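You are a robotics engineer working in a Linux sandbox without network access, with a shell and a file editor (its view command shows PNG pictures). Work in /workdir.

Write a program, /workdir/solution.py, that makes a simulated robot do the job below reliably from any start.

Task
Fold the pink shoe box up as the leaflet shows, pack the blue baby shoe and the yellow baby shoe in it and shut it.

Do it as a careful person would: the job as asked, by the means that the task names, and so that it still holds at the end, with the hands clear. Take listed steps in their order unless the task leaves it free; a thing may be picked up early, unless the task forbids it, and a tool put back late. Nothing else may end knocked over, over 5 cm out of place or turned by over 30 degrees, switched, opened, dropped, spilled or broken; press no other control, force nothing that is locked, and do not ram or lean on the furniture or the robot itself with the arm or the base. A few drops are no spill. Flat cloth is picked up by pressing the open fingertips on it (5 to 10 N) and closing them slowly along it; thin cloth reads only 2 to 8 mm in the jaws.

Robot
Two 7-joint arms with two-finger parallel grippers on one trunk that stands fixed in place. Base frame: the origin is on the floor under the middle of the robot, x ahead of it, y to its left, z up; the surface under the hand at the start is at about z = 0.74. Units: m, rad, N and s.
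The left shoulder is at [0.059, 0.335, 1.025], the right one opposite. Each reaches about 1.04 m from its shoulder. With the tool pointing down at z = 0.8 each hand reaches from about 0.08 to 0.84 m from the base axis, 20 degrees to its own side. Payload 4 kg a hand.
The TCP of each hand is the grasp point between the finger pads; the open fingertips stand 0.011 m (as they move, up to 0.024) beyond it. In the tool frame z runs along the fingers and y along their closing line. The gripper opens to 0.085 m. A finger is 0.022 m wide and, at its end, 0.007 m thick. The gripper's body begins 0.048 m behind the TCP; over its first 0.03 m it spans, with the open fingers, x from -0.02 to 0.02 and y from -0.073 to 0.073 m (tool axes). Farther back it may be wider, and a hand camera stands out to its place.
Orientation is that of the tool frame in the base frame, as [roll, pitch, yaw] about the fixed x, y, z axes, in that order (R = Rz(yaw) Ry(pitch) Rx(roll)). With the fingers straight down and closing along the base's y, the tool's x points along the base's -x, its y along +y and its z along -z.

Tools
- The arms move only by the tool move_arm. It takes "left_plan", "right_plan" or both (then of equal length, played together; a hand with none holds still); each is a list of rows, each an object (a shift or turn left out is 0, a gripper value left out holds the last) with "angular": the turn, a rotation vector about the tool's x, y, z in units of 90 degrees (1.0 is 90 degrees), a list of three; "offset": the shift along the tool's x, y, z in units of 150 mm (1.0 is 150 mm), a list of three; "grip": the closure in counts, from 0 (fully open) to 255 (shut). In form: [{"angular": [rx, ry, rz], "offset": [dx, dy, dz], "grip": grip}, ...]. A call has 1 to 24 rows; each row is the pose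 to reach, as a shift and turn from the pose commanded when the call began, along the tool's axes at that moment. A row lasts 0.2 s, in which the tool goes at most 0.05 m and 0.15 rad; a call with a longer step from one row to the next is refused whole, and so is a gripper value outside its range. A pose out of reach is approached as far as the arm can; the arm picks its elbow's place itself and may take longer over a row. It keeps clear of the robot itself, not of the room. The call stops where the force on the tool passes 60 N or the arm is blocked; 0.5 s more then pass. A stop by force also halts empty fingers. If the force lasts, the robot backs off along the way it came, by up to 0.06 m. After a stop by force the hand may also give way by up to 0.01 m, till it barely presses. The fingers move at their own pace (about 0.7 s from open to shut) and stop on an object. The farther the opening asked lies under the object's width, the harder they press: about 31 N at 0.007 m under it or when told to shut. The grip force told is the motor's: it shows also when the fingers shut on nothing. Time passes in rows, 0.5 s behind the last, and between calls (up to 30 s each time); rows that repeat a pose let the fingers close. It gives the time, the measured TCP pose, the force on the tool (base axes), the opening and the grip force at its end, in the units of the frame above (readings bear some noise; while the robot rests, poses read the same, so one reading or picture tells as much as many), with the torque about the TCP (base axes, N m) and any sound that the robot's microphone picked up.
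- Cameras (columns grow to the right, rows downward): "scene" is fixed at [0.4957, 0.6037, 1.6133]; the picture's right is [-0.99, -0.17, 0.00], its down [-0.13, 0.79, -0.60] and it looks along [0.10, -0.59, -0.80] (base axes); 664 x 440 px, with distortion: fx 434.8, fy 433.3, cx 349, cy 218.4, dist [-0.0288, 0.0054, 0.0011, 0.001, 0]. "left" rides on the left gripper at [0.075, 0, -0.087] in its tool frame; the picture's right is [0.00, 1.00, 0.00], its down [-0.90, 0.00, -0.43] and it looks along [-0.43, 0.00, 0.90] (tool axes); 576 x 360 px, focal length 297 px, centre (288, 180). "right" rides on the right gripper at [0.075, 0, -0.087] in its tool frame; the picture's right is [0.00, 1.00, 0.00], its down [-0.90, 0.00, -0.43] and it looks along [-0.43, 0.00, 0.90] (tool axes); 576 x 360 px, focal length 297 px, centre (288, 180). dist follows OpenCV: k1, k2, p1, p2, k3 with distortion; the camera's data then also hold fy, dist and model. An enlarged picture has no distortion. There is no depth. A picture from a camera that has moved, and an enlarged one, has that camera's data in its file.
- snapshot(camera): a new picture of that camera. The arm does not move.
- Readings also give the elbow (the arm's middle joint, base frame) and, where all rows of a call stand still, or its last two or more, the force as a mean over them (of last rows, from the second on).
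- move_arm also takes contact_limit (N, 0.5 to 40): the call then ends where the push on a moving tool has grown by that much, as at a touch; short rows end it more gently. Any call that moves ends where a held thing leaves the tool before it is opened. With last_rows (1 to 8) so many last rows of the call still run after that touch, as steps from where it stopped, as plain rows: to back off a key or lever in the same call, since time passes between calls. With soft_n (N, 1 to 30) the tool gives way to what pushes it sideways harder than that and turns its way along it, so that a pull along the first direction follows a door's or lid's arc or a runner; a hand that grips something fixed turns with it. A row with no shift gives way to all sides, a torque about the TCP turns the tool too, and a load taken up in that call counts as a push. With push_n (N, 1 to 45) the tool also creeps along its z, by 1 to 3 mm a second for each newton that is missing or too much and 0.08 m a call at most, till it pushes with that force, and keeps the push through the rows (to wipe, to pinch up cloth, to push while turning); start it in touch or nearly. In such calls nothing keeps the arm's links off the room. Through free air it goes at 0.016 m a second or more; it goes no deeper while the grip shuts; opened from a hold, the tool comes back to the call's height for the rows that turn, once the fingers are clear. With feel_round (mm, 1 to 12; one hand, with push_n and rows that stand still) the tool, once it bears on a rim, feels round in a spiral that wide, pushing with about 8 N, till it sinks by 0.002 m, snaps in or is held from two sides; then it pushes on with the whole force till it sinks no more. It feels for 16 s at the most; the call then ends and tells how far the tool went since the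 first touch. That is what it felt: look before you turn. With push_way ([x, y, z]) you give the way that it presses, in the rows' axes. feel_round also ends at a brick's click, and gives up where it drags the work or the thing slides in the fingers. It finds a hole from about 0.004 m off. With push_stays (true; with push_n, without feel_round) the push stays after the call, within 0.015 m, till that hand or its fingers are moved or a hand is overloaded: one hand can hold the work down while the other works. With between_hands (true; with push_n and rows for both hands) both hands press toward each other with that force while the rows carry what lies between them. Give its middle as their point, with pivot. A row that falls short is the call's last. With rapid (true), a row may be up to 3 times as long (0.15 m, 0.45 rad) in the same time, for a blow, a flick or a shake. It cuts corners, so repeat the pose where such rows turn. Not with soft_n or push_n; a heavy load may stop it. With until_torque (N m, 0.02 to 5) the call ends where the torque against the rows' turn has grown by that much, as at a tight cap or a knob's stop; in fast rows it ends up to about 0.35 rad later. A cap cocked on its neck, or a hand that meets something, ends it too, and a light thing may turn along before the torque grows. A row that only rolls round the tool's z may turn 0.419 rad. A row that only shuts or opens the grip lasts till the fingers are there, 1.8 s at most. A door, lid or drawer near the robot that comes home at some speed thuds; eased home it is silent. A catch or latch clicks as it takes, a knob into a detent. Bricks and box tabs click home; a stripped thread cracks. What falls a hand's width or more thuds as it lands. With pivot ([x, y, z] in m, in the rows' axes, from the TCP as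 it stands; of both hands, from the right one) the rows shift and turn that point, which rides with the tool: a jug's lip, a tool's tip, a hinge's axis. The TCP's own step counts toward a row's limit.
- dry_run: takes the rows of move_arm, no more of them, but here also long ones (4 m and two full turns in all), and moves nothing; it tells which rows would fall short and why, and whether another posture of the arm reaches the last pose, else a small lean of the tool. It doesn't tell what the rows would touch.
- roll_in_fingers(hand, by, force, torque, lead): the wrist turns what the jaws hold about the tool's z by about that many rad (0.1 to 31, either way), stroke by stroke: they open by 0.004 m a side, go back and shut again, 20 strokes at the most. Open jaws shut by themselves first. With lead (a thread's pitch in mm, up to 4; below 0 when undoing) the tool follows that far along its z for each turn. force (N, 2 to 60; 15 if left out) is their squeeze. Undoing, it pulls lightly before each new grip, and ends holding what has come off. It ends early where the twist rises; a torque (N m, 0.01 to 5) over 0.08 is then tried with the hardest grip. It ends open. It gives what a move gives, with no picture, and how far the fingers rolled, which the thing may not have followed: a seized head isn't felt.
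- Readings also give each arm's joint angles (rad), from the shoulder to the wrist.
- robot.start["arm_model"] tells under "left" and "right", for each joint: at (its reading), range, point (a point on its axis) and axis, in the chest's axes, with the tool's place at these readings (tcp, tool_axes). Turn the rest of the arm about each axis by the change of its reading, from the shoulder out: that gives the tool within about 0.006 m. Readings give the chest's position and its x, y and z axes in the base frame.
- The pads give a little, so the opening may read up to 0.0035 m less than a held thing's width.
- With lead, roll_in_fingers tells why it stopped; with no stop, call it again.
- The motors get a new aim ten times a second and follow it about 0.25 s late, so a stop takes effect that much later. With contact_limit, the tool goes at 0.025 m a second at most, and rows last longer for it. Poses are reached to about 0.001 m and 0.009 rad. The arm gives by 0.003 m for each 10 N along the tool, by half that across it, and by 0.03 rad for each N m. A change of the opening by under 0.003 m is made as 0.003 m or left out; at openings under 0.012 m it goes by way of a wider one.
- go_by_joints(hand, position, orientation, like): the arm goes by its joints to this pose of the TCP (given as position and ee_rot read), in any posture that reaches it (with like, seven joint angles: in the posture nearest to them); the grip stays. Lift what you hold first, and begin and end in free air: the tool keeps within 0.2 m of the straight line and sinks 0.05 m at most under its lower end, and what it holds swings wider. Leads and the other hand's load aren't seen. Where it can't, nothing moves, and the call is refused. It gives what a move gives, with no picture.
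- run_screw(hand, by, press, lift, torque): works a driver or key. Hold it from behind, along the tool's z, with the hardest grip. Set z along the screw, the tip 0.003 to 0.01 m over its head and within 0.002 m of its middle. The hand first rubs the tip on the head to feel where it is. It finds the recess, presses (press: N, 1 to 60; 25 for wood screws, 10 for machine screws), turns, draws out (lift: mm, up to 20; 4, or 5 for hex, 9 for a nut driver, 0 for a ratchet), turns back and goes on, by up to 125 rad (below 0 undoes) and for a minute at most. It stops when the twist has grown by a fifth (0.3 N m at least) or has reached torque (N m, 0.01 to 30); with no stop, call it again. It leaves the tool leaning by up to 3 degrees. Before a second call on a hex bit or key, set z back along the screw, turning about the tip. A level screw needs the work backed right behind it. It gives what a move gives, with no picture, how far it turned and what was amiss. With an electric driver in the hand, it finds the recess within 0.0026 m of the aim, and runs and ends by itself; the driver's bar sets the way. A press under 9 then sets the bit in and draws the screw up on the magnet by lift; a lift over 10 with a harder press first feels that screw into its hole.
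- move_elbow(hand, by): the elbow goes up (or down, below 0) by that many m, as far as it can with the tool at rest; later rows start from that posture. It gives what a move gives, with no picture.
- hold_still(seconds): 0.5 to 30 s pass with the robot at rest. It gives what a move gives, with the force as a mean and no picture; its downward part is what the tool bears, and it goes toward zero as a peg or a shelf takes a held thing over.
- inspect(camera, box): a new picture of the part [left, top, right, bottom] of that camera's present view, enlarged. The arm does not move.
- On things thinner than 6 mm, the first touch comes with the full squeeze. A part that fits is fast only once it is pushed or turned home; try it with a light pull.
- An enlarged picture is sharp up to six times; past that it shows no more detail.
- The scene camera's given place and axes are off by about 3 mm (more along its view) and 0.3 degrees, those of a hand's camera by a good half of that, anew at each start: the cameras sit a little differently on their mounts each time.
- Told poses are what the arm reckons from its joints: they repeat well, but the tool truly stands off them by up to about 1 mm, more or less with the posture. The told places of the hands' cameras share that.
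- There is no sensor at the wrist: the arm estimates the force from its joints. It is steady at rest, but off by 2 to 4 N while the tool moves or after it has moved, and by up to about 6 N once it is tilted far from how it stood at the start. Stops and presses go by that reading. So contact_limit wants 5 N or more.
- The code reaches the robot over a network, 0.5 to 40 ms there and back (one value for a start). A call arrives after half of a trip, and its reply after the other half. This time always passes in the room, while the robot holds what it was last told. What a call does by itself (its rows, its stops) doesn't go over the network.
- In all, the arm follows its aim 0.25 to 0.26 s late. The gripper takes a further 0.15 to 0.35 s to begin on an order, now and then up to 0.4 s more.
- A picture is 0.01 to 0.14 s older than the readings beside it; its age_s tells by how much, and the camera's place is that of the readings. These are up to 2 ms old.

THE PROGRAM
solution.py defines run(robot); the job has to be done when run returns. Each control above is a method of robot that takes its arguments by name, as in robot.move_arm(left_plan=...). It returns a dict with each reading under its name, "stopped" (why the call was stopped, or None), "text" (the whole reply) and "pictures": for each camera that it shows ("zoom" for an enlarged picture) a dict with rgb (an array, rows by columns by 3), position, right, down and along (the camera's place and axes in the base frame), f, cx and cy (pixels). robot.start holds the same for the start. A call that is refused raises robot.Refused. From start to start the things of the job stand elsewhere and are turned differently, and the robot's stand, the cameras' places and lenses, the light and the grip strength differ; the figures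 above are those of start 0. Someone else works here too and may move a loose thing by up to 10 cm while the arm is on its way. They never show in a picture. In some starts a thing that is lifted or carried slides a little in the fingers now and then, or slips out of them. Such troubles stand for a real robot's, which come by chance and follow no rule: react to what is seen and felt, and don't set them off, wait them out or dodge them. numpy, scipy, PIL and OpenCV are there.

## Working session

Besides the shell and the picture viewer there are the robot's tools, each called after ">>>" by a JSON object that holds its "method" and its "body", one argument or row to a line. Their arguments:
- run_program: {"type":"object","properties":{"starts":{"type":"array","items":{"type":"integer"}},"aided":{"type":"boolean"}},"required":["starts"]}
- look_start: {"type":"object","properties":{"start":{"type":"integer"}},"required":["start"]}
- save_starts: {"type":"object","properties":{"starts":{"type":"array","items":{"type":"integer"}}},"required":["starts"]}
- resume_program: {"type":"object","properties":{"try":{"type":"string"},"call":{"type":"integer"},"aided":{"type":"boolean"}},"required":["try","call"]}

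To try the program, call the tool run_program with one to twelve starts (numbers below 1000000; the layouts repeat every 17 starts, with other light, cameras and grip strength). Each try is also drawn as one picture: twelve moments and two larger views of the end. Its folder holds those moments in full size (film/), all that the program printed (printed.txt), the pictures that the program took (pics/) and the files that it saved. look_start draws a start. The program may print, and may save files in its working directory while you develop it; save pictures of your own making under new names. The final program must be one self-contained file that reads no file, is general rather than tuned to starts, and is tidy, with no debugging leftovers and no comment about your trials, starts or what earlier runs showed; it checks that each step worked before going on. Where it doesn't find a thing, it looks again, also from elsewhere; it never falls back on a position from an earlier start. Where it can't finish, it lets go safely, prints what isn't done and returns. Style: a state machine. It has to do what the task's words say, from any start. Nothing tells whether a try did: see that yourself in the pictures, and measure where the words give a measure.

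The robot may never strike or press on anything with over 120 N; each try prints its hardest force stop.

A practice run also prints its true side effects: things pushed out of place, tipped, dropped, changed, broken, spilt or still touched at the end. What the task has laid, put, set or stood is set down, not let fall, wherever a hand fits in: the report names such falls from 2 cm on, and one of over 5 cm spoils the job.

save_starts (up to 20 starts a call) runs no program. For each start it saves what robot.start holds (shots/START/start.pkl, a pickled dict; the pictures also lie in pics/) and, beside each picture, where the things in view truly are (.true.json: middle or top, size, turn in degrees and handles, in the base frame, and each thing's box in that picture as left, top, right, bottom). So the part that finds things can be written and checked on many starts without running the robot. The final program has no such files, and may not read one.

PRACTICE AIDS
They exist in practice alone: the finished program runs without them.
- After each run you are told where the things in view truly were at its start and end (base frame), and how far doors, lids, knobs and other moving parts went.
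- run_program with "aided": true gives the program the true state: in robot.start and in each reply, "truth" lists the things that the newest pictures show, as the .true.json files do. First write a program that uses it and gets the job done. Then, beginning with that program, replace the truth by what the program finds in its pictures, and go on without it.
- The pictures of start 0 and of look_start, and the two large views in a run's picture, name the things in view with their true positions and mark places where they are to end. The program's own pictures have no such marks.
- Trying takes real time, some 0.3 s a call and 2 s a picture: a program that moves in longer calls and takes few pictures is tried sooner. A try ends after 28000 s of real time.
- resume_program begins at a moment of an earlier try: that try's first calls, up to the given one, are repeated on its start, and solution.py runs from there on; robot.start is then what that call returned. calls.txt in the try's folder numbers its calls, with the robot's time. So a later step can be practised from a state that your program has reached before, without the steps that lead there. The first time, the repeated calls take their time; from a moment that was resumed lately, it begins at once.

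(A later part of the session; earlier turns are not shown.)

>>> {"method": "run_program", "body": {
  "starts": [63,64,65,66,67,68,69,70,71]
}}

```text
start 63: the program ran to its end; ended at 438 s after 232 calls; force stops 0; side effects: none; picture: runs/063_start63/film.png
truly, at the start (base frame, m): pink shoe box middle [0.545, 0.053, 0.741], turned -94.0 degrees; blue baby shoe middle [0.452, 0.314, 0.755], turned -102.0 degrees; pink shoe box inside top [0.546, 0.053, 0.743], turned -94.0 degrees; yellow baby shoe middle [0.454, -0.322, 0.755], turned -84.0 degrees; pink shoe box right side middle [0.536, -0.07, 0.741], turned to 0.0 degrees (shut 90.0, open 0.0); pink shoe box left front ear middle [0.453, 0.183, 0.741], turned to -0.0 degrees (shut 90.0, open 0.0); pink shoe box right front ear middle [0.437, -0.063, 0.741], turned to -0.0 degrees (shut 90.0, open 0.0); pink shoe box left side middle [0.553, 0.176, 0.741], turned to 0.0 degrees (shut 90.0, open 0.0); pink shoe box right back ear middle [0.636, -0.076, 0.741], turned to 0.0 degrees (shut 90.0, open 0.0); pink shoe box left back ear middle [0.652, 0.169, 0.741], turned to 0.0 degrees (shut 90.0, open 0.0); pink shoe box front wall middle [0.444, 0.06, 0.741], turned to -0.0 degrees (shut 90.0, open 0.0); pink shoe box wall top middle [0.414, 0.062, 0.741], turned to -0.0 degrees (shut 90.0, open 0.0); pink shoe box inner wall middle [0.385, 0.064, 0.741], turned to 0.0 degrees (shut 90.0, open 0.0); pink shoe box right lid wing middle [0.736, -0.072, 0.741], turned to 0.0 degrees (shut 90.0, open 0.0); pink shoe box back wall middle [0.645, 0.047, 0.741], turned to -0.0 degrees (shut 90.0, open 0.0); duster middle [0.614, 0.505, 0.759], its own corners [[0.683, 0.55, 0.741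], [0.662, 0.476, 0.758], [0.524, 0.454, 0.741], [0.527, 0.536, 0.751]], 24% lying open
truly, at the end (base frame, m): pink shoe box middle [0.392, 0.001, 0.741], turned -89.0 degrees; pink shoe box inside top [0.394, 0.001, 0.743], turned -89.0 degrees; pink shoe box right lid wing middle [0.399, -0.089, 0.771], turned to 94.2 degrees (shut 90.0, open 0.0); pink shoe box left lid wing middle [0.395, 0.092, 0.771], turned to 93.7 degrees (shut 90.0, open 0.0); pink shoe box right side middle [0.394, -0.095, 0.768], turned to 89.7 degrees (shut 90.0, open 0.0); pink shoe box left side middle [0.39, 0.098, 0.768], turned to 89.7 degrees (shut 90.0, open 0.0); pink shoe box lid middle [0.399, 0.001, 0.791], turned to 94.9 degrees (shut 90.0, open 0.0); pink shoe box wall top middle [0.321, 0.0, 0.794], turned to 93.0 degrees (shut 90.0, open 0.0); pink shoe box back wall middle [0.467, 0.003, 0.768], turned to 87.8 degrees (shut 90.0, open 0.0); pink shoe box inner wall middle [0.325, 0.0, 0.768], turned to 86.3 degrees (shut 90.0, open 0.0); pink shoe box lid flap middle [0.33, 0.0, 0.766], turned to 84.8 degrees (shut 90.0, open 0.0); pink shoe box front wall middle [0.318, 0.0, 0.768], turned to 89.5 degrees (shut 90.0, open 0.0)
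truly, parts that move: pink shoe box right side turns from 90 (shut) to 0 (open) degrees: 0 at the start, 0 to 148.3 on the way, 89.7 at the end; pink shoe box left front ear turns from 90 (shut) to 0 (open) degrees: -0 at the start, -27.9 to 145.5 on the way, 89.6 at the end; pink shoe box right front ear turns from 90 (shut) to 0 (open) degrees: -0 at the start, -33.8 to 145 on the way, 89.6 at the end; pink shoe box left side turns from 90 (shut) to 0 (open) degrees: 0 at the start, 0 to 146.9 on the way, 89.7 at the end; pink shoe box right back ear turns from 90 (shut) to 0 (open) degrees: 0 at the start, -33.8 to 146.4 on the way, 89.5 at the end; pink shoe box left back ear turns from 90 (shut) to 0 (open) degrees: 0 at the start, -27.9 to 147.8 on the way, 89.5 at the end; pink shoe box front wall turns from 90 (shut) to 0 (open) degrees: -0 at the start, -0.1 to 90.5 on the way, 89.5 at the end; pink shoe box wall top turns from 90 (shut) to 0 (open) degrees: -0 at the start, -0.8 to 93.2 on the way, 93 at the end
The box is folded, packed and shut.

start 64: the program ran to its end; ended at 478 s after 256 calls; force stops 0; side effects: none; picture: runs/063_start64/film.png
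truly, at the start (base frame, m): pink shoe box middle [0.525, -0.114, 0.741], turned -60.0 degrees; blue baby shoe middle [0.492, 0.157, 0.755], turned -1.0 degrees; pink shoe box inside top [0.527, -0.114, 0.743], turned -60.0 degrees; yellow baby shoe middle [0.475, -0.378, 0.755], turned 35.0 degrees; pink shoe box right front ear middle [0.5, -0.271, 0.741], turned to -0.0 degrees (shut 90.0, open 0.0); pink shoe box right side middle [0.587, -0.221, 0.741], turned to 0.0 degrees (shut 90.0, open 0.0); pink shoe box left side middle [0.464, -0.008, 0.741], turned to 0.0 degrees (shut 90.0, open 0.0); pink shoe box left back ear middle [0.55, 0.042, 0.741], turned to 0.0 degrees (shut 90.0, open 0.0); pink shoe box right back ear middle [0.673, -0.171, 0.741], turned to 0.0 degrees (shut 90.0, open 0.0); pink shoe box front wall middle [0.438, -0.165, 0.741], turned to -0.0 degrees (shut 90.0, open 0.0); pink shoe box wall top middle [0.412, -0.18, 0.741], turned to -0.0 degrees (shut 90.0, open 0.0); pink shoe box inner wall middle [0.386, -0.194, 0.741], turned to -0.0 degrees (shut 90.0, open 0.0); pink shoe box left front ear middle [0.377, -0.058, 0.741], turned to -0.0 degrees (shut 90.0, open 0.0); pink shoe box left lid wing middle [0.642, 0.082, 0.741], turned to 0.0 degrees (shut 90.0, open 0.0); pink shoe box back wall middle [0.612, -0.064, 0.741], turned to -0.0 degrees (shut 90.0, open 0.0); pink shoe box lid middle [0.695, -0.016, 0.741], turned to 0.0 degrees (shut 90.0, open 0.0)
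truly, at the end (base frame, m): pink shoe box inside top [0.391, -0.032, 0.743], turned -92.0 degrees; pink shoe box left lid wing middle [0.397, 0.059, 0.771], turned to 93.7 degrees (shut 90.0, open 0.0); pink shoe box right lid wing middle [0.391, -0.122, 0.771], turned to 93.6 degrees (shut 90.0, open 0.0); pink shoe box left side middle [0.392, 0.065, 0.768], turned to 89.7 degrees (shut 90.0, open 0.0); pink shoe box right side middle [0.386, -0.128, 0.768], turned to 89.7 degrees (shut 90.0, open 0.0); pink shoe box lid middle [0.396, -0.032, 0.791], turned to 94.9 degrees (shut 90.0, open 0.0); pink shoe box wall top middle [0.318, -0.029, 0.794], turned to 93.9 degrees (shut 90.0, open 0.0); pink shoe box back wall middle [0.464, -0.034, 0.768], turned to 87.8 degrees (shut 90.0, open 0.0); pink shoe box inner wall middle [0.322, -0.029, 0.768], turned to 85.3 degrees (shut 90.0, open 0.0); pink shoe box lid flap middle [0.326, -0.029, 0.766], turned to 84.8 degrees (shut 90.0, open 0.0); pink shoe box front wall middle [0.315, -0.029, 0.768], turned to 89.5 degrees (shut 90.0, open 0.0); duster middle [0.614, 0.405, 0.759], its own corners [[0.683, 0.45, 0.741], [0.662, 0.376, 0.758], [0.524, 0.354, 0.741], [0.527, 0.437, 0.751]], 24% lying open
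truly, parts that move: pink shoe box right front ear turns from 90 (shut) to 0 (open) degrees: -0 at the start, -27.9 to 145.6 on the way, 89.6 at the end; pink shoe box right side turns from 90 (shut) to 0 (open) degrees: 0 at the start, 0 to 146.9 on the way, 89.7 at the end; pink shoe box left side turns from 90 (shut) to 0 (open) degrees: 0 at the start, 0 to 147 on the way, 89.7 at the end; pink shoe box left back ear turns from 90 (shut) to 0 (open) degrees: 0 at the start, -28 to 145.9 on the way, 89.5 at the end; pink shoe box right back ear turns from 90 (shut) to 0 (open) degrees: 0 at the start, -27.9 to 148.4 on the way, 89.5 at the end; pink shoe box front wall turns from 90 (shut) to 0 (open) degrees: -0 at the start, -0.1 to 90.5 on the way, 89.5 at the end; pink shoe box wall top turns from 90 (shut) to 0 (open) degrees: -0 at the start, -0.8 to 94.1 on the way, 93.9 at the end; pink shoe box inner wall turns from 90 (shut) to 0 (open) degrees: -0 at the start, -1.3 to 108.9 on the way, 85.3 at the end
clear: the shoe is not in the jaws
The box is folded, packed and shut.

start 65: the program ran to its end; ended at 436 s after 234 calls; force stops 0; side effects: none; picture: runs/063_start65/film.png
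truly, at the start (base frame, m): pink shoe box middle [0.41, 0.033, 0.741], turned -63.0 degrees; blue baby shoe middle [0.384, 0.413, 0.755], turned -122.0 degrees; pink shoe box inside top [0.411, 0.034, 0.743], turned -63.0 degrees; yellow baby shoe middle [0.402, -0.229, 0.755], turned 110.0 degrees; pink shoe box left lid wing middle [0.536, 0.224, 0.741], turned to 0.0 degrees (shut 90.0, open 0.0); pink shoe box left back ear middle [0.442, 0.188, 0.741], turned to 0.0 degrees (shut 90.0, open 0.0); pink shoe box lid flap middle [0.665, 0.165, 0.741], turned to 0.0 degrees (shut 90.0, open 0.0); pink shoe box lid middle [0.584, 0.123, 0.741], turned to 0.0 degrees (shut 90.0, open 0.0); pink shoe box back wall middle [0.499, 0.079, 0.741], turned to -0.0 degrees (shut 90.0, open 0.0); leaflet middle [0.849, 0.171, 0.873], turned -82.0 degrees; pink shoe box right front ear middle [0.377, -0.122, 0.741], turned to -0.0 degrees (shut 90.0, open 0.0); pink shoe box right side middle [0.466, -0.076, 0.741], turned to 0.0 degrees (shut 90.0, open 0.0); pink shoe box left side middle [0.353, 0.143, 0.741], turned to 0.0 degrees (shut 90.0, open 0.0); pink shoe box right lid wing middle [0.639, 0.025, 0.741], turned to 0.0 degrees (shut 90.0, open 0.0); pink shoe box right back ear middle [0.555, -0.03, 0.741], turned to 0.0 degrees (shut 90.0, open 0.0); pink shoe box front wall middle [0.32, -0.013, 0.741], turned to -0.0 degrees (shut 90.0, open 0.0)
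truly, at the end (base frame, m): pink shoe box middle [0.39, 0.032, 0.741], turned -88.0 degrees; pink shoe box inside top [0.392, 0.032, 0.743], turned -88.0 degrees; pink shoe box right lid wing middle [0.397, -0.058, 0.771], turned to 93.8 degrees (shut 90.0, open 0.0); pink shoe box left lid wing middle [0.392, 0.123, 0.771], turned to 93.7 degrees (shut 90.0, open 0.0); pink shoe box right side middle [0.392, -0.064, 0.768], turned to 89.7 degrees (shut 90.0, open 0.0); pink shoe box left side middle [0.387, 0.129, 0.768], turned to 89.7 degrees (shut 90.0, open 0.0); pink shoe box lid middle [0.397, 0.032, 0.791], turned to 94.9 degrees (shut 90.0, open 0.0); pink shoe box wall top middle [0.319, 0.03, 0.794], turned to 90.7 degrees (shut 90.0, open 0.0); pink shoe box back wall middle [0.465, 0.034, 0.768], turned to 87.8 degrees (shut 90.0, open 0.0); pink shoe box inner wall middle [0.323, 0.03, 0.768], turned to 88.5 degrees (shut 90.0, open 0.0); pink shoe box lid flap middle [0.327, 0.03, 0.766], turned to 84.8 degrees (shut 90.0, open 0.0); pink shoe box front wall middle [0.316, 0.03, 0.768], turned to 89.5 degrees (shut 90.0, open 0.0)
truly, parts that move: pink shoe box left lid wing turns from 90 (shut) to 0 (open) degrees: 0 at the start, 0 to 161.8 on the way, 93.7 at the end; pink shoe box left back ear turns from 90 (shut) to 0 (open) degrees: 0 at the start, -29 to 148.6 on the way, 89.5 at the end; pink shoe box lid flap turns from 90 (shut) to 0 (open) degrees: 0 at the start, 0 to 114.2 on the way, 84.8 at the end; pink shoe box lid turns from 90 (shut) to 0 (open) degrees: 0 at the start, -1.9 to 95 on the way, 94.9 at the end; pink shoe box back wall turns from 90 (shut) to 0 (open) degrees: -0 at the start, -0.2 to 90.5 on the way, 87.8 at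 the end; pink shoe box right front ear turns from 90 (shut) to 0 (open) degrees: -0 at the start, -29.1 to 144.9 on the way, 89.6 at the end; pink shoe box right side turns from 90 (shut) to 0 (open) degrees: 0 at the start, 0 to 147.2 on the way, 89.7 at the end; pink shoe box left side turns from 90 (shut) to 0 (open) degrees: 0 at the start, 0 to 147.2 on the way, 89.7 at the end
The box is folded, packed and shut.

start 66: the program ran to its end; ended at 417 s after 228 calls; force stops 0; side effects: none; picture: runs/063_start66/film.png
truly, at the start (base frame, m): pink shoe box middle [0.441, 0.015, 0.741], turned -98.0 degrees; blue baby shoe middle [0.403, 0.27, 0.755], turned -162.0 degrees; pink shoe box inside top [0.442, 0.015, 0.743], turned -98.0 degrees; yellow baby shoe middle [0.401, -0.229, 0.755], turned 150.0 degrees; pink shoe box right back ear middle [0.522, -0.121, 0.741], turned to 0.0 degrees (shut 90.0, open 0.0); pink shoe box right lid wing middle [0.622, -0.125, 0.741], turned to 0.0 degrees (shut 90.0, open 0.0); pink shoe box right side middle [0.423, -0.107, 0.741], turned to 0.0 degrees (shut 90.0, open 0.0); pink shoe box left side middle [0.458, 0.137, 0.741], turned to 0.0 degrees (shut 90.0, open 0.0); pink shoe box left back ear middle [0.557, 0.122, 0.741], turned to 0.0 degrees (shut 90.0, open 0.0); pink shoe box back wall middle [0.54, 0.001, 0.741], turned to -0.0 degrees (shut 90.0, open 0.0); pink shoe box lid middle [0.635, -0.013, 0.741], turned to 0.0 degrees (shut 90.0, open 0.0); pink shoe box left front ear middle [0.359, 0.151, 0.741], turned to -0.0 degrees (shut 90.0, open 0.0); pink shoe box right front ear middle [0.324, -0.092, 0.741], turned to -0.0 degrees (shut 90.0, open 0.0); pink shoe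 box left lid wing middle [0.654, 0.097, 0.741], turned to 0.0 degrees (shut 90.0, open 0.0); duster middle [0.564, 0.555, 0.759], its own corners [[0.633, 0.6, 0.741], [0.612, 0.526, 0.758], [0.474, 0.504, 0.741], [0.477, 0.586, 0.751]], 24% lying open; pink shoe box lid flap middle [0.725, -0.026, 0.741], turned to 0.0 degrees (shut 90.0, open 0.0)
truly, at the end (base frame, m): pink shoe box middle [0.392, 0.022, 0.741], turned -89.0 degrees; pink shoe box inside top [0.394, 0.022, 0.743], turned -89.0 degrees; pink shoe box right lid wing middle [0.399, -0.069, 0.771], turned to 94.0 degrees (shut 90.0, open 0.0); pink shoe box left lid wing middle [0.395, 0.113, 0.771], turned to 93.9 degrees (shut 90.0, open 0.0); pink shoe box right side middle [0.394, -0.075, 0.768], turned to 89.7 degrees (shut 90.0, open 0.0); pink shoe box left side middle [0.39, 0.119, 0.768], turned to 89.7 degrees (shut 90.0, open 0.0); pink shoe box lid middle [0.399, 0.022, 0.791], turned to 94.9 degrees (shut 90.0, open 0.0); pink shoe box wall top middle [0.321, 0.02, 0.794], turned to 91.0 degrees (shut 90.0, open 0.0); pink shoe box back wall middle [0.467, 0.024, 0.768], turned to 87.8 degrees (shut 90.0, open 0.0); pink shoe box inner wall middle [0.325, 0.02, 0.768], turned to 88.3 degrees (shut 90.0, open 0.0); pink shoe box lid flap middle [0.329, 0.021, 0.766], turned to 84.8 degrees (shut 90.0, open 0.0); pink shoe box front wall middle [0.318, 0.02, 0.768], turned to 89.5 degrees (shut 90.0, open 0.0)
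truly, parts that move: pink shoe box right back ear turns from 90 (shut) to 0 (open) degrees: 0 at the start, -27.9 to 147.5 on the way, 89.5 at the end; pink shoe box right lid wing turns from 90 (shut) to 0 (open) degrees: 0 at the start, 0 to 161.1 on the way, 94 at the end; pink shoe box right side turns from 90 (shut) to 0 (open) degrees: 0 at the start, 0 to 146.8 on the way, 89.7 at the end; pink shoe box left side turns from 90 (shut) to 0 (open) degrees: 0 at the start, 0 to 147.1 on the way, 89.7 at the end; pink shoe box left back ear turns from 90 (shut) to 0 (open) degrees: 0 at the start, -28.7 to 147.5 on the way, 89.5 at the end; pink shoe box back wall turns from 90 (shut) to 0 (open) degrees: -0 at the start, -0.9 to 90.5 on the way, 87.8 at the end; pink shoe box lid turns from 90 (shut) to 0 (open) degrees: 0 at the start, -0.2 to 95 on the way, 94.9 at the end; pink shoe box left front ear turns from 90 (shut) to 0 (open) degrees: -0 at the start, -28.8 to 145.6 on the way, 89.6 at the end
The box is folded, packed and shut.

start 67: the program ran to its end; ended at 465 s after 244 calls; force stops 0; side effects: none; picture: runs/063_start67/film.png
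truly, at the start (base frame, m): pink shoe box middle [0.472, -0.105, 0.741], turned -99.0 degrees; blue baby shoe middle [0.488, 0.204, 0.755], turned -56.0 degrees; pink shoe box inside top [0.473, -0.105, 0.743], turned -99.0 degrees; yellow baby shoe middle [0.434, -0.357, 0.755], turned 86.0 degrees; pink shoe box right side middle [0.453, -0.227, 0.741], turned to 0.0 degrees (shut 90.0, open 0.0); pink shoe box right back ear middle [0.552, -0.241, 0.741], turned to 0.0 degrees (shut 90.0, open 0.0); pink shoe box right front ear middle [0.354, -0.211, 0.741], turned to -0.0 degrees (shut 90.0, open 0.0); pink shoe box left side middle [0.49, 0.017, 0.741], turned to 0.0 degrees (shut 90.0, open 0.0); pink shoe box left back ear middle [0.589, 0.002, 0.741], turned to 0.0 degrees (shut 90.0, open 0.0); pink shoe box right lid wing middle [0.652, -0.245, 0.741], turned to 0.0 degrees (shut 90.0, open 0.0); pink shoe box left front ear middle [0.391, 0.032, 0.741], turned to -0.0 degrees (shut 90.0, open 0.0); pink shoe box left lid wing middle [0.686, -0.024, 0.741], turned to 0.0 degrees (shut 90.0, open 0.0); pink shoe box back wall middle [0.571, -0.12, 0.741], turned to -0.0 degrees (shut 90.0, open 0.0); pink shoe box front wall middle [0.372, -0.09, 0.741], turned to -0.0 degrees (shut 90.0, open 0.0); pink shoe box lid middle [0.666, -0.134, 0.741], turned to 0.0 degrees (shut 90.0, open 0.0); pink shoe box wall top middle [0.342, -0.085, 0.741], turned to -0.0 degrees (shut 90.0, open 0.0)
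truly, at the end (base frame, m): pink shoe box middle [0.393, -0.034, 0.741], turned -91.0 degrees; pink shoe box inside top [0.394, -0.034, 0.743], turned -91.0 degrees; pink shoe box left lid wing middle [0.4, 0.056, 0.771], turned to 94.4 degrees (shut 90.0, open 0.0); pink shoe box right lid wing middle [0.395, -0.125, 0.771], turned to 93.4 degrees (shut 90.0, open 0.0); pink shoe box left side middle [0.395, 0.062, 0.768], turned to 89.7 degrees (shut 90.0, open 0.0); pink shoe box right side middle [0.39, -0.131, 0.768], turned to 89.7 degrees (shut 90.0, open 0.0); pink shoe box lid middle [0.4, -0.034, 0.791], turned to 94.9 degrees (shut 90.0, open 0.0); pink shoe box wall top middle [0.322, -0.032, 0.794], turned to 91.6 degrees (shut 90.0, open 0.0); pink shoe box back wall middle [0.468, -0.036, 0.768], turned to 87.8 degrees (shut 90.0, open 0.0); pink shoe box inner wall middle [0.325, -0.033, 0.768], turned to 87.6 degrees (shut 90.0, open 0.0); pink shoe box lid flap middle [0.33, -0.033, 0.766], turned to 84.8 degrees (shut 90.0, open 0.0); pink shoe box front wall middle [0.318, -0.032, 0.768], turned to 89.5 degrees (shut 90.0, open 0.0)
truly, parts that move: pink shoe box right side turns from 90 (shut) to 0 (open) degrees: 0 at the start, 0 to 147.2 on the way, 89.7 at the end; pink shoe box right back ear turns from 90 (shut) to 0 (open) degrees: 0 at the start, -28.7 to 146.4 on the way, 89.5 at the end; pink shoe box right front ear turns from 90 (shut) to 0 (open) degrees: -0 at the start, -28.7 to 146.9 on the way, 89.6 at the end; pink shoe box left side turns from 90 (shut) to 0 (open) degrees: 0 at the start, 0 to 146.9 on the way, 89.7 at the end; pink shoe box left back ear turns from 90 (shut) to 0 (open) degrees: 0 at the start, -27.9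 to 147.1 on the way, 89.5 at the end; pink shoe box right lid wing turns from 90 (shut) to 0 (open) degrees: 0 at the start, 0 to 162.6 on the way, 93.4 at the end; pink shoe box left front ear turns from 90 (shut) to 0 (open) degrees: -0 at the start, -28 to 145.4 on the way, 89.6 at the end; pink shoe box left lid wing turns from 90 (shut) to 0 (open) degrees: 0 at the start, 0 to 161.8 on the way, 94.4 at the end
The box is folded, packed and shut.

start 68: the program ran to its end; ended at 432 s after 229 calls; force stops 0; side effects: none; picture: runs/063_start68/film.png
truly, at the start (base frame, m): pink shoe box middle [0.545, -0.054, 0.741], turned -51.0 degrees; blue baby shoe middle [0.525, 0.328, 0.755], turned 90.0 degrees; pink shoe box inside top [0.546, -0.053, 0.743], turned -51.0 degrees; yellow baby shoe middle [0.461, -0.306, 0.755], turned 69.0 degrees; pink shoe box right front ear middle [0.544, -0.213, 0.741], turned to -0.0 degrees (shut 90.0, open 0.0); pink shoe box inner wall middle [0.42, -0.154, 0.741], turned to 0.0 degrees (shut 90.0, open 0.0); pink shoe box wall top middle [0.443, -0.136, 0.741], turned to -0.0 degrees (shut 90.0, open 0.0); pink shoe box front wall middle [0.466, -0.117, 0.741], turned to -0.0 degrees (shut 90.0, open 0.0); pink shoe box left side middle [0.468, 0.042, 0.741], turned to 0.0 degrees (shut 90.0, open 0.0); pink shoe box left back ear middle [0.546, 0.105, 0.741], turned to 0.0 degrees (shut 90.0, open 0.0); pink shoe box right side middle [0.622, -0.15, 0.741], turned to 0.0 degrees (shut 90.0, open 0.0); pink shoe box left front ear middle [0.39, -0.02, 0.741], turned to -0.0 degrees (shut 90.0, open 0.0); pink shoe box left lid wing middle [0.631, 0.158, 0.741], turned to 0.0 degrees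 (shut 90.0, open 0.0); pink shoe box back wall middle [0.624, 0.009, 0.741], turned to -0.0 degrees (shut 90.0, open 0.0); pink shoe box right back ear middle [0.7, -0.088, 0.741], turned to 0.0 degrees (shut 90.0, open 0.0); pink shoe box lid middle [0.698, 0.069, 0.741], turned to 0.0 degrees (shut 90.0, open 0.0)
truly, at the end (base frame, m): pink shoe box middle [0.388, -0.003, 0.741], turned -88.0 degrees; pink shoe box inside top [0.39, -0.002, 0.743], turned -88.0 degrees; pink shoe box left lid wing middle [0.39, 0.088, 0.771], turned to 93.8 degrees (shut 90.0, open 0.0); pink shoe box right lid wing middle [0.395, -0.093, 0.771], turned to 94.2 degrees (shut 90.0, open 0.0); pink shoe box right side middle [0.391, -0.099, 0.768], turned to 89.7 degrees (shut 90.0, open 0.0); pink shoe box left side middle [0.385, 0.094, 0.768], turned to 89.7 degrees (shut 90.0, open 0.0); pink shoe box lid middle [0.395, -0.002, 0.791], turned to 94.9 degrees (shut 90.0, open 0.0); pink shoe box wall top middle [0.317, -0.005, 0.794], turned to 91.0 degrees (shut 90.0, open 0.0); pink shoe box back wall middle [0.463, 0.0, 0.768], turned to 87.8 degrees (shut 90.0, open 0.0); pink shoe box inner wall middle [0.321, -0.005, 0.768], turned to 88.2 degrees (shut 90.0, open 0.0); pink shoe box lid flap middle [0.325, -0.004, 0.766], turned to 84.8 degrees (shut 90.0, open 0.0); pink shoe box front wall middle [0.314, -0.005, 0.768], turned to 89.5 degrees (shut 90.0, open 0.0)
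truly, parts that move: pink shoe box right front ear turns from 90 (shut) to 0 (open) degrees: -0 at the start, -27.9 to 146.9 on the way, 89.6 at the end; pink shoe box inner wall turns from 90 (shut) to 0 (open) degrees: 0 at the start, -1 to 108.8 on the way, 88.2 at the end; pink shoe box wall top turns from 90 (shut) to 0 (open) degrees: -0 at the start, -1.3 to 93.6 on the way, 91 at the end; pink shoe box front wall turns from 90 (shut) to 0 (open) degrees: -0 at the start, -0.1 to 90.5 on the way, 89.5 at the end; pink shoe box left side turns from 90 (shut) to 0 (open) degrees: 0 at the start, 0 to 147.3 on the way, 89.7 at the end; pink shoe box left back ear turns from 90 (shut) to 0 (open) degrees: 0 at the start, -29.2 to 144.6 on the way, 89.5 at the end; pink shoe box right side turns from 90 (shut) to 0 (open) degrees: 0 at the start, 0 to 146.9 on the way, 89.7 at the end; pink shoe box left front ear turns from 90 (shut) to 0 (open) degrees: -0 at the start, -29.3 to 146.2 on the way, 89.6 at the end
The box is folded, packed and shut.

start 69: the program ran to its end; ended at 429 s after 228 calls; force stops 0; side effects: none; picture: runs/063_start69/film.png
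truly, at the start (base frame, m): pink shoe box middle [0.518, 0.039, 0.741], turned -114.0 degrees; blue baby shoe middle [0.496, 0.306, 0.755], turned 29.0 degrees; pink shoe box inside top [0.52, 0.038, 0.743], turned -114.0 degrees; yellow baby shoe middle [0.509, -0.271, 0.755], turned 53.0 degrees; pink shoe box left front ear middle [0.478, 0.192, 0.741], turned to -0.0 degrees (shut 90.0, open 0.0); pink shoe box right side middle [0.467, -0.073, 0.741], turned to 0.0 degrees (shut 90.0, open 0.0); pink shoe box right back ear middle [0.559, -0.114, 0.741], turned to 0.0 degrees (shut 90.0, open 0.0); pink shoe box right front ear middle [0.376, -0.032, 0.741], turned to -0.0 degrees (shut 90.0, open 0.0); pink shoe box left side middle [0.569, 0.151, 0.741], turned to 0.0 degrees (shut 90.0, open 0.0); pink shoe box wall top middle [0.399, 0.093, 0.741], turned to -0.0 degrees (shut 90.0, open 0.0); pink shoe box inner wall middle [0.372, 0.105, 0.741], turned to -0.0 degrees (shut 90.0, open 0.0); pink shoe box front wall middle [0.426, 0.081, 0.741], turned to -0.0 degrees (shut 90.0, open 0.0); pink shoe box right lid wing middle [0.654, -0.145, 0.741], turned to 0.0 degrees (shut 90.0, open 0.0); pink shoe box back wall middle [0.61, -0.003, 0.741], turned to -0.0 degrees (shut 90.0, open 0.0); pink shoe box left back ear middle [0.66, 0.11, 0.741], turned to 0.0 degrees (shut 90.0, open 0.0); pink shoe box lid middle [0.697, -0.042, 0.741], turned to 0.0 degrees (shut 90.0, open 0.0)
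truly, at the end (base frame, m): pink shoe box middle [0.397, 0.002, 0.741], turned -89.0 degrees; pink shoe box inside top [0.399, 0.002, 0.743], turned -89.0 degrees; pink shoe box right lid wing middle [0.404, -0.088, 0.771], turned to 94.6 degrees (shut 90.0, open 0.0); pink shoe box left lid wing middle [0.4, 0.093, 0.771], turned to 93.5 degrees (shut 90.0, open 0.0); pink shoe box right side middle [0.399, -0.094, 0.768], turned to 89.7 degrees (shut 90.0, open 0.0); pink shoe box left side middle [0.395, 0.099, 0.768], turned to 89.7 degrees (shut 90.0, open 0.0); pink shoe box lid middle [0.404, 0.002, 0.791], turned to 94.9 degrees (shut 90.0, open 0.0); pink shoe box wall top middle [0.326, 0.001, 0.794], turned to 93.7 degrees (shut 90.0, open 0.0); pink shoe box back wall middle [0.472, 0.004, 0.768], turned to 87.9 degrees (shut 90.0, open 0.0); pink shoe box inner wall middle [0.33, 0.001, 0.768], turned to 85.5 degrees (shut 90.0, open 0.0); pink shoe box lid flap middle [0.334, 0.001, 0.766], turned to 84.9 degrees (shut 90.0, open 0.0); pink shoe box front wall middle [0.323, 0.001, 0.768], turned to 89.5 degrees (shut 90.0, open 0.0)
truly, parts that move: pink shoe box left front ear turns from 90 (shut) to 0 (open) degrees: -0 at the start, -30.6 to 145.9 on the way, 89.6 at the end; pink shoe box right side turns from 90 (shut) to 0 (open) degrees: 0 at the start, 0 to 147.5 on the way, 89.7 at the end; pink shoe box right back ear turns from 90 (shut) to 0 (open) degrees: 0 at the start, -30.5 to 147 on the way, 89.5 at the end; pink shoe box right front ear turns from 90 (shut) to 0 (open) degrees: -0 at the start, -30.5 to 146.5 on the way, 89.6 at the end; pink shoe box left side turns from 90 (shut) to 0 (open) degrees: 0 at the start, 0 to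 147.5 on the way, 89.7 at the end; pink shoe box wall top turns from 90 (shut) to 0 (open) degrees: -0 at the start, -0.9 to 95.4 on the way, 93.7 at the end; pink shoe box inner wall turns from 90 (shut) to 0 (open) degrees: -0 at the start, -0.9 to 109 on the way, 85.5 at the end; pink shoe box front wall turns from 90 (shut) to 0 (open) degrees: -0 at the start, -0.1 to 90.5 on the way, 89.5 at the end
The box is folded, packed and shut.

start 70: the program ran to its end; ended at 447 s after 241 calls; force stops 0; side effects: none; picture: runs/063_start70/film.png
truly, at the start (base frame, m): pink shoe box middle [0.393, -0.05, 0.741], turned -82.0 degrees; blue baby shoe middle [0.386, 0.227, 0.755], turned 92.0 degrees; pink shoe box inside top [0.395, -0.049, 0.743], turned -82.0 degrees; yellow baby shoe middle [0.396, -0.303, 0.755], turned 90.0 degrees; pink shoe box right back ear middle [0.51, -0.157, 0.741], turned to 0.0 degrees (shut 90.0, open 0.0); pink shoe box left back ear middle [0.474, 0.087, 0.741], turned to 0.0 degrees (shut 90.0, open 0.0); pink shoe box right side middle [0.411, -0.171, 0.741], turned to 0.0 degrees (shut 90.0, open 0.0); pink shoe box left lid wing middle [0.574, 0.09, 0.741], turned to 0.0 degrees (shut 90.0, open 0.0); pink shoe box right lid wing middle [0.607, -0.132, 0.741], turned to 0.0 degrees (shut 90.0, open 0.0); pink shoe box left side middle [0.375, 0.072, 0.741], turned to 0.0 degrees (shut 90.0, open 0.0); pink shoe box right front ear middle [0.312, -0.186, 0.741], turned to -0.0 degrees (shut 90.0, open 0.0); pink shoe box back wall middle [0.493, -0.035, 0.741], turned to -0.0 degrees (shut 90.0, open 0.0); pink shoe box lid middle [0.587, -0.021, 0.741], turned to 0.0 degrees (shut 90.0,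 open 0.0); duster middle [0.514, 0.455, 0.759], its own corners [[0.583, 0.5, 0.741], [0.562, 0.426, 0.758], [0.424, 0.404, 0.741], [0.427, 0.487, 0.751]], 24% lying open; pink shoe box lid flap middle [0.677, -0.008, 0.741], turned to 0.0 degrees (shut 90.0, open 0.0); pink shoe box left front ear middle [0.276, 0.058, 0.741], turned to -0.0 degrees (shut 90.0, open 0.0)
truly, at the end (base frame, m): pink shoe box middle [0.388, -0.028, 0.741], turned -92.0 degrees; pink shoe box inside top [0.39, -0.028, 0.743], turned -92.0 degrees; pink shoe box right lid wing middle [0.39, -0.119, 0.771], turned to 93.7 degrees (shut 90.0, open 0.0); pink shoe box left lid wing middle [0.396, 0.062, 0.771], turned to 95.3 degrees (shut 90.0, open 0.0); pink shoe box right side middle [0.385, -0.124, 0.768], turned to 89.7 degrees (shut 90.0, open 0.0); pink shoe box left side middle [0.392, 0.069, 0.768], turned to 89.7 degrees (shut 90.0, open 0.0); pink shoe box lid middle [0.395, -0.028, 0.791], turned to 94.9 degrees (shut 90.0, open 0.0); pink shoe box wall top middle [0.317, -0.026, 0.794], turned to 92.6 degrees (shut 90.0, open 0.0); pink shoe box back wall middle [0.464, -0.03, 0.768], turned to 87.8 degrees (shut 90.0, open 0.0); pink shoe box inner wall middle [0.321, -0.026, 0.768], turned to 86.7 degrees (shut 90.0, open 0.0); pink shoe box lid flap middle [0.326, -0.026, 0.766], turned to 84.8 degrees (shut 90.0, open 0.0); pink shoe box front wall middle [0.314, -0.025, 0.768], turned to 89.5 degrees (shut 90.0, open 0.0); duster middle [0.514, 0.455, 0.759], its own corners [[0.583, 0.5, 0.741], [0.562, 0.426, 0.758], [0.424, 0.404, 0.741], [0.427, 0.487, 0.751]], 24% lying open
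truly, parts that move: pink shoe box right back ear turns from 90 (shut) to 0 (open) degrees: 0 at the start, -32.2 to 147.3 on the way, 89.5 at the end; pink shoe box left back ear turns from 90 (shut) to 0 (open) degrees: 0 at the start, -27.9 to 147.8 on the way, 89.5 at the end; pink shoe box right side turns from 90 (shut) to 0 (open) degrees: 0 at the start, 0 to 147.9 on the way, 89.7 at the end; pink shoe box left lid wing turns from 90 (shut) to 0 (open) degrees: 0 at the start, 0 to 163.6 on the way, 95.3 at the end; pink shoe box right lid wing turns from 90 (shut) to 0 (open) degrees: 0 at the start, 0 to 162.4 on the way, 93.7 at the end; pink shoe box left side turns from 90 (shut) to 0 (open) degrees: 0 at the start, 0 to 146.9 on the way, 89.7 at the end; pink shoe box right front ear turns from 90 (shut) to 0 (open) degrees: -0 at the start, -32.2 to 145 on the way, 89.6 at the end; pink shoe box back wall turns from 90 (shut) to 0 (open) degrees: -0 at the start, -0.2 to 90.5 on the way, 87.8 at the end
blue shoe: stopped in row 11 (left hand): the held thing left the tool; the commanded pose is now the measured one
The box is folded, packed and shut.

start 71: the program ran to its end; ended at 441 s after 230 calls; force stops 0; side effects: none; picture: runs/063_start71/film.png
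truly, at the start (base frame, m): pink shoe box middle [0.53, -0.022, 0.741], turned -125.0 degrees; blue baby shoe middle [0.479, 0.315, 0.755], turned -103.0 degrees; pink shoe box inside top [0.531, -0.023, 0.743], turned -125.0 degrees; yellow baby shoe middle [0.479, -0.325, 0.755], turned 159.0 degrees; pink shoe box right back ear middle [0.54, -0.18, 0.741], turned to 0.0 degrees (shut 90.0, open 0.0); pink shoe box right side middle [0.458, -0.123, 0.741], turned to 0.0 degrees (shut 90.0, open 0.0); pink shoe box right lid wing middle [0.627, -0.229, 0.741], turned to 0.0 degrees (shut 90.0, open 0.0); pink shoe box back wall middle [0.612, -0.08, 0.741], turned to -0.0 degrees (shut 90.0, open 0.0); pink shoe box right front ear middle [0.377, -0.065, 0.741], turned to -0.0 degrees (shut 90.0, open 0.0); pink shoe box left front ear middle [0.519, 0.136, 0.741], turned to -0.0 degrees (shut 90.0, open 0.0); pink shoe box lid middle [0.69, -0.136, 0.741], turned to 0.0 degrees (shut 90.0, open 0.0); pink shoe box inner wall middle [0.399, 0.071, 0.741], turned to -0.0 degrees (shut 90.0, open 0.0); pink shoe box front wall middle [0.447, 0.036, 0.741], turned to -0.0 degrees (shut 90.0, open 0.0); pink shoe box left side middle [0.601, 0.078, 0.741], turned to 0.0 degrees (shut 90.0, open 0.0); pink shoe box wall top middle [0.423, 0.054, 0.741], turned to -0.0 degrees (shut 90.0, open 0.0); pink shoe box lid flap middle [0.764, -0.188, 0.741], turned to 0.0 degrees (shut 90.0, open 0.0)
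truly, at the end (base frame, m): pink shoe box middle [0.393, 0.0, 0.741], turned -90.0 degrees; pink shoe box inside top [0.394, 0.0, 0.743], turned -90.0 degrees; pink shoe box right lid wing middle [0.398, -0.091, 0.771], turned to 93.9 degrees (shut 90.0, open 0.0); pink shoe box left lid wing middle [0.397, 0.091, 0.771], turned to 93.2 degrees (shut 90.0, open 0.0); pink shoe box right side middle [0.393, -0.097, 0.768], turned to 89.8 degrees (shut 90.0, open 0.0); pink shoe box left side middle [0.392, 0.097, 0.768], turned to 89.8 degrees (shut 90.0, open 0.0); pink shoe box lid middle [0.4, 0.0, 0.791], turned to 94.9 degrees (shut 90.0, open 0.0); pink shoe box wall top middle [0.322, 0.0, 0.795], turned to 89.4 degrees (shut 90.0, open 0.0); pink shoe box back wall middle [0.468, 0.0, 0.768], turned to 87.8 degrees (shut 90.0, open 0.0); pink shoe box inner wall middle [0.325, 0.0, 0.768], turned to 89.8 degrees (shut 90.0, open 0.0); pink shoe box lid flap middle [0.33, 0.0, 0.766], turned to 84.8 degrees (shut 90.0, open 0.0); pink shoe box front wall middle [0.318, -0.001, 0.768], turned to 89.5 degrees (shut 90.0, open 0.0)
truly, parts that move: pink shoe box right back ear turns from 90 (shut) to 0 (open) degrees: 0 at the start, -30.4 to 146.5 on the way, 89.5 at the end; pink shoe box right side turns from 90 (shut) to 0 (open) degrees: 0 at the start, 0 to 147.5 on the way, 89.8 at the end; pink shoe box right lid wing turns from 90 (shut) to 0 (open) degrees: 0 at the start, 0 to 161.5 on the way, 93.9 at the end; pink shoe box back wall turns from 90 (shut) to 0 (open) degrees: -0 at the start, -0.2 to 90.5 on the way, 87.8 at the end; pink shoe box right front ear turns from 90 (shut) to 0 (open) degrees: -0 at the start, -30.5 to 145.4 on the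 way, 89.6 at the end; pink shoe box left front ear turns from 90 (shut) to 0 (open) degrees: -0 at the start, -27.9 to 146.2 on the way, 89.6 at the end; pink shoe box lid turns from 90 (shut) to 0 (open) degrees: 0 at the start, -0.1 to 94.9 on the way, 94.9 at the end; pink shoe box inner wall turns from 90 (shut) to 0 (open) degrees: -0 at the start, -1.1 to 109 on the way, 89.8 at the end
The box is folded, packed and shut.
```

```bash
cd /workdir; cp -r src src_063; for s in 64 67 70; do echo == $s; grep STATE runs/063_start$s/log.txt | cut -c1-170; done
```

```text
== 64
STATE find v 1 n 7 t 19.2 seen True ok False [ 522.5 -116.4] 29.7  b[108 253 -32] y[-175 -202   11] mis [0.0, 0.0] agr 78327
STATE clear v 3 n 18 t 37.8 seen True ok False [ 523.3 -115.3] 29.6  y[-176 -203   10] b[193 223 -30] mis [0.0, 0.0] agr 147111
STATE clear v 5 n 31 t 56.8 seen True ok False [ 523.2 -115.3] 29.5  y[-175 -202   10] b[160 267 -32] mis [0.0, 0.0] agr 146996
STATE square v 7 n 44 t 79.5 seen True ok False [388.7 -30.8] 0.2  y[  81 -346   42] b[133 227  -2] mis [0.0, 0.0] agr 137107
STATE calibrate v 9 n 50 t 84.0 seen True ok True [389.2 -30.9] -0.0  y[  82 -346   43] b[132 228  -1] mis [0.0, 0.0] agr 136718
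STATE left side v 11 n 66 t 116.2 seen True ok True [389.3 -30.9] 0.1 LS=86 LFE=-13 LBE=-12 y[  81 -346   42] b[132 227  -1] mis [0.0, 0.0] agr 127048
STATE right side v 13 n 82 t 150.1 seen True ok True [389.4 -30.4] -0.5 RS=86 RFE=-12 RBE=-12 y[  84 -346   42] b[129 227   0] mis [0.0, 0.0] agr 117690
STATE left ears v 15 n 101 t 186.0 seen True ok True [390.3 -29.9] -0.4 LS=83 LFE=84 LBE=83 y[  83 -346   43] b[130 228  -1] mis [0.0, 0.0] agr 113582
STATE right ears v 17 n 120 t 221.5 seen True ok True [390.7 -28.9] -0.7 RS=83 RFE=84 RBE=85 y[  85 -348   43] b[128 227   0] mis [0.0, 0.0] agr 109904
STATE front v 19 n 153 t 292.6 seen True ok True [390.5 -32.7] -0.5 LS=90 LFE=90 RS=90 RFE=90 front=90 ridge=90 inner=90 y[  83 -343   43] b[129 231   0] mis [0.0, 0.0] a
STATE left wing v 21 n 167 t 320.6 seen True ok True [391.9 -30.7] -1.3 LW=94 y[  86 -345   43] b[133 231   1] mis [0.0, 0.0] agr 103956
STATE right wing v 23 n 182 t 350.1 seen True ok True [392.8 -32.2] -0.7 RW=95 y[  82 -345   42] b[134 231   1] mis [0.0, 0.0] agr 101365
STATE flap v 25 n 195 t 369.2 seen True ok True [391.6 -31.5] -1.4 flap=50 y[  88 -344   44] b[133 232   1] mis [0.0, 0.0] agr 103124
STATE back v 27 n 208 t 391.8 seen True ok True [392.3 -32.2] -1.2 LBE=86 back=36 lid=0 y[  86 -343   43] b[124 231   1] mis [0.0, 0.0] agr 92916
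STATE blue shoe v 29 n 221 t 411.1 seen True ok False [392.4 -32. ] -1.2  y[  86 -343   43] b[ 5 36  1] mis [0.0, 0.0] agr 86424
STATE yellow shoe v 31 n 235 t 433.0 seen True ok False [392.1 -32.1] -1.3  b[ 5 37 -3] y[  0 -38   3] mis [0.0, 0.0] agr 77699
STATE lid v 33 n 257 t 477.8 seen True ok True [388.8 -31.9] -2.2 LBE=90 RBE=90 LW=97 RW=97 flap=78 back=88 lid=94 b[ 7 37 -2] y[  4 -38   4] mis [0.0, 0.0] agr 45756
== 67
STATE find v 1 n 7 t 19.3 seen True ok False [ 471.7 -106.4] -8.5  b[-29 307 -49] y[   1 -256  -83] mis [0.0, 0.0] agr 95023
STATE clear v 3 n 21 t 45.1 seen True ok False [ 471.4 -105.8] -8.5  y[   1 -257  -83] b[-29 313  15] mis [0.0, 0.0] agr 140429
STATE square v 5 n 33 t 64.3 seen True ok False [388.4 -32.6] -0.2  y[  47 -328  -87] b[100 242   5] mis [0.0, 0.0] agr 137715
STATE calibrate v 7 n 39 t 69.1 seen True ok True [389.9 -31.3] -0.1  y[  47 -327  -88] b[ 96 241   5] mis [0.0, 0.0] agr 139522
STATE left side v 9 n 55 t 101.3 seen True ok True [389.9 -31.3] 0.2 LS=85 LFE=-13 LBE=-12 y[  45 -326  -89] b[ 98 242   5] mis [0.0, 0.0] agr 130692
STATE right side v 11 n 71 t 134.1 seen True ok True [389.9 -31.1] -0.4 RS=86 RFE=-12 RBE=-12 y[  48 -326  -88] b[ 95 243   5] mis [0.0, 0.0] agr 119752
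STATE left ears v 13 n 90 t 171.3 seen True ok True [391.1 -31.4] -0.2 LFE=84 LBE=84 y[  46 -327  -89] b[ 95 242   5] mis [0.0, 0.0] agr 115829
STATE right ears v 15 n 109 t 208.8 seen True ok True [391.3 -31. ] -0.4 RFE=85 RBE=83 y[  47 -327  -88] b[ 94 242   5] mis [0.0, 0.0] agr 111684
STATE front v 17 n 142 t 281.7 seen True ok True [393.1 -33.2] 0.0 LS=90 LFE=90 RS=90 RFE=90 front=89 ridge=94 inner=90 y[  42 -325  -86] b[ 81 242   5] mis [0.0, 0.0] ag
STATE left wing v 19 n 156 t 309.8 seen True ok True [394.2 -31.7] -0.7 LW=94 y[  45 -326   88] b[ 90 243   5] mis [0.0, 0.0] agr 107019
STATE right wing v 21 n 171 t 339.0 seen True ok True [395.6 -33.4] -0.0 RW=95 y[  39 -325   87] b[ 92 243   4] mis [0.0, 0.0] agr 104274
STATE flap v 23 n 184 t 358.6 seen True ok True [395.8 -34. ] -0.8 flap=48 y[  44 -324   88] b[ 87 245   5] mis [0.0, 0.0] agr 105090
STATE back v 25 n 197 t 381.3 seen True ok True [396.8 -34.3] -0.3 back=36 lid=1 y[  40 -324  -88] b[ 88 245   5] mis [0.0, 0.0] agr 95508
STATE blue shoe v 27 n 210 t 401.0 seen True ok False [396.7 -34.5] -0.3  y[  41 -323  -88] b[ 4 36 -3] mis [0.0, 0.0] agr 88338
STATE yellow shoe v 29 n 223 t 420.4 seen True ok False [396.9 -34.5] -0.3  b[ 4 36 -3] y[  3 -39   3] mis [0.0, 0.0] agr 79574
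STATE lid v 31 n 245 t 465.1 seen True ok True [394.5 -34.4] -1.4 LBE=90 RBE=90 LW=97 RW=97 flap=78 back=89 lid=94 b[ 5 36 -2] y[  6 -38   4] mis [0.0, 0.0] agr 47660
== 70
STATE find v 1 n 6 t 2.6 seen True ok False [394.5 -49.9] 7.8  b[ 32 274  82] y[ -35 -250   82] mis [0.0, 0.0] agr 104163
STATE square v 3 n 18 t 25.3 seen True ok False [385.5 -26.4] 0.8  b[  5 251  89] y[   5 -277  -88] mis [0.0, 0.0] agr 127936
STATE calibrate v 5 n 24 t 29.8 seen True ok True [385.  -25.4] -0.0  b[  0 251  89] y[  10 -276  -87] mis [0.0, 0.0] agr 128889
STATE left side v 7 n 40 t 62.0 seen True ok True [385.3 -25.4] 0.1 LS=86 LFE=-13 LBE=-13 b[  1 252  89] y[   9 -276  -88] mis [0.0, 0.0] agr 125716
STATE right side v 9 n 56 t 96.0 seen True ok True [385.7 -24.9] -0.5 RS=86 RFE=-14 RBE=-14 b[ -2 251  89] y[  11 -277  -87] mis [0.0, 0.0] agr 117130
STATE left ears v 11 n 75 t 133.0 seen True ok True [386.4 -24.5] -0.4 LS=83 LFE=84 LBE=84 b[ -3 252  89] y[  10 -277  -87] mis [0.0, 0.0] agr 112436
STATE right ears v 13 n 94 t 169.6 seen True ok True [387.1 -24.7] -0.5 RS=84 RFE=84 RBE=84 b[ -4 251  89] y[   9 -276  -87] mis [0.0, 0.0] agr 109150
STATE front v 15 n 126 t 243.0 seen True ok True [387.9 -28.5] -0.4 LS=90 LFE=90 RS=90 RFE=90 front=90 ridge=89 inner=89 b[ -5 255  90] y[   7 -274  -85] mis [0.0, 0.0] a
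STATE left wing v 17 n 140 t 270.1 seen True ok True [388.7 -25.2] -1.2 LW=95 b[ -5 252 -87] y[  11 -275  -90] mis [0.0, 0.0] agr 105383
STATE right wing v 19 n 155 t 300.7 seen True ok True [389.9 -27.1] -0.5 RW=95 b[ -3 254 -88] y[   7 -273   90] mis [0.0, 0.0] agr 102552
STATE flap v 21 n 168 t 321.4 seen True ok True [389.2 -27. ] -1.2 flap=48 b[ -6 254 -87] y[  11 -273  -89] mis [0.0, 0.0] agr 103552
STATE back v 23 n 181 t 343.9 seen True ok True [389.9 -27.7] -0.8 back=38 lid=-0 b[ -8 254  89] y[   9 -273  -86] mis [0.0, 0.0] agr 93989
STATE blue shoe v 25 n 194 t 362.3 seen True ok False [390.1 -28.1] -0.7  y[   8 -273  -86] b[-37 171  21] mis [0.0, 0.0] agr 93880
STATE blue shoe v 27 n 207 t 380.8 seen True ok False [390. -28.] -0.7  y[   8 -273  -86] b[ 2 43 -9] mis [0.0, 0.0] agr 85709
STATE yellow shoe v 29 n 220 t 401.0 seen True ok False [390.1 -28.2] -0.7  b[ 2 42 -8] y[  1 -37   3] mis [0.0, 0.0] agr 77109
STATE lid v 31 n 242 t 447.2 seen True ok True [388.9 -27.3] -2.2 LBE=90 RBE=90 RW=97 flap=86 back=88 lid=93 b[ 2 42 -6] y[  3 -37   4] mis [0.0, 0.0] agr 45599
```

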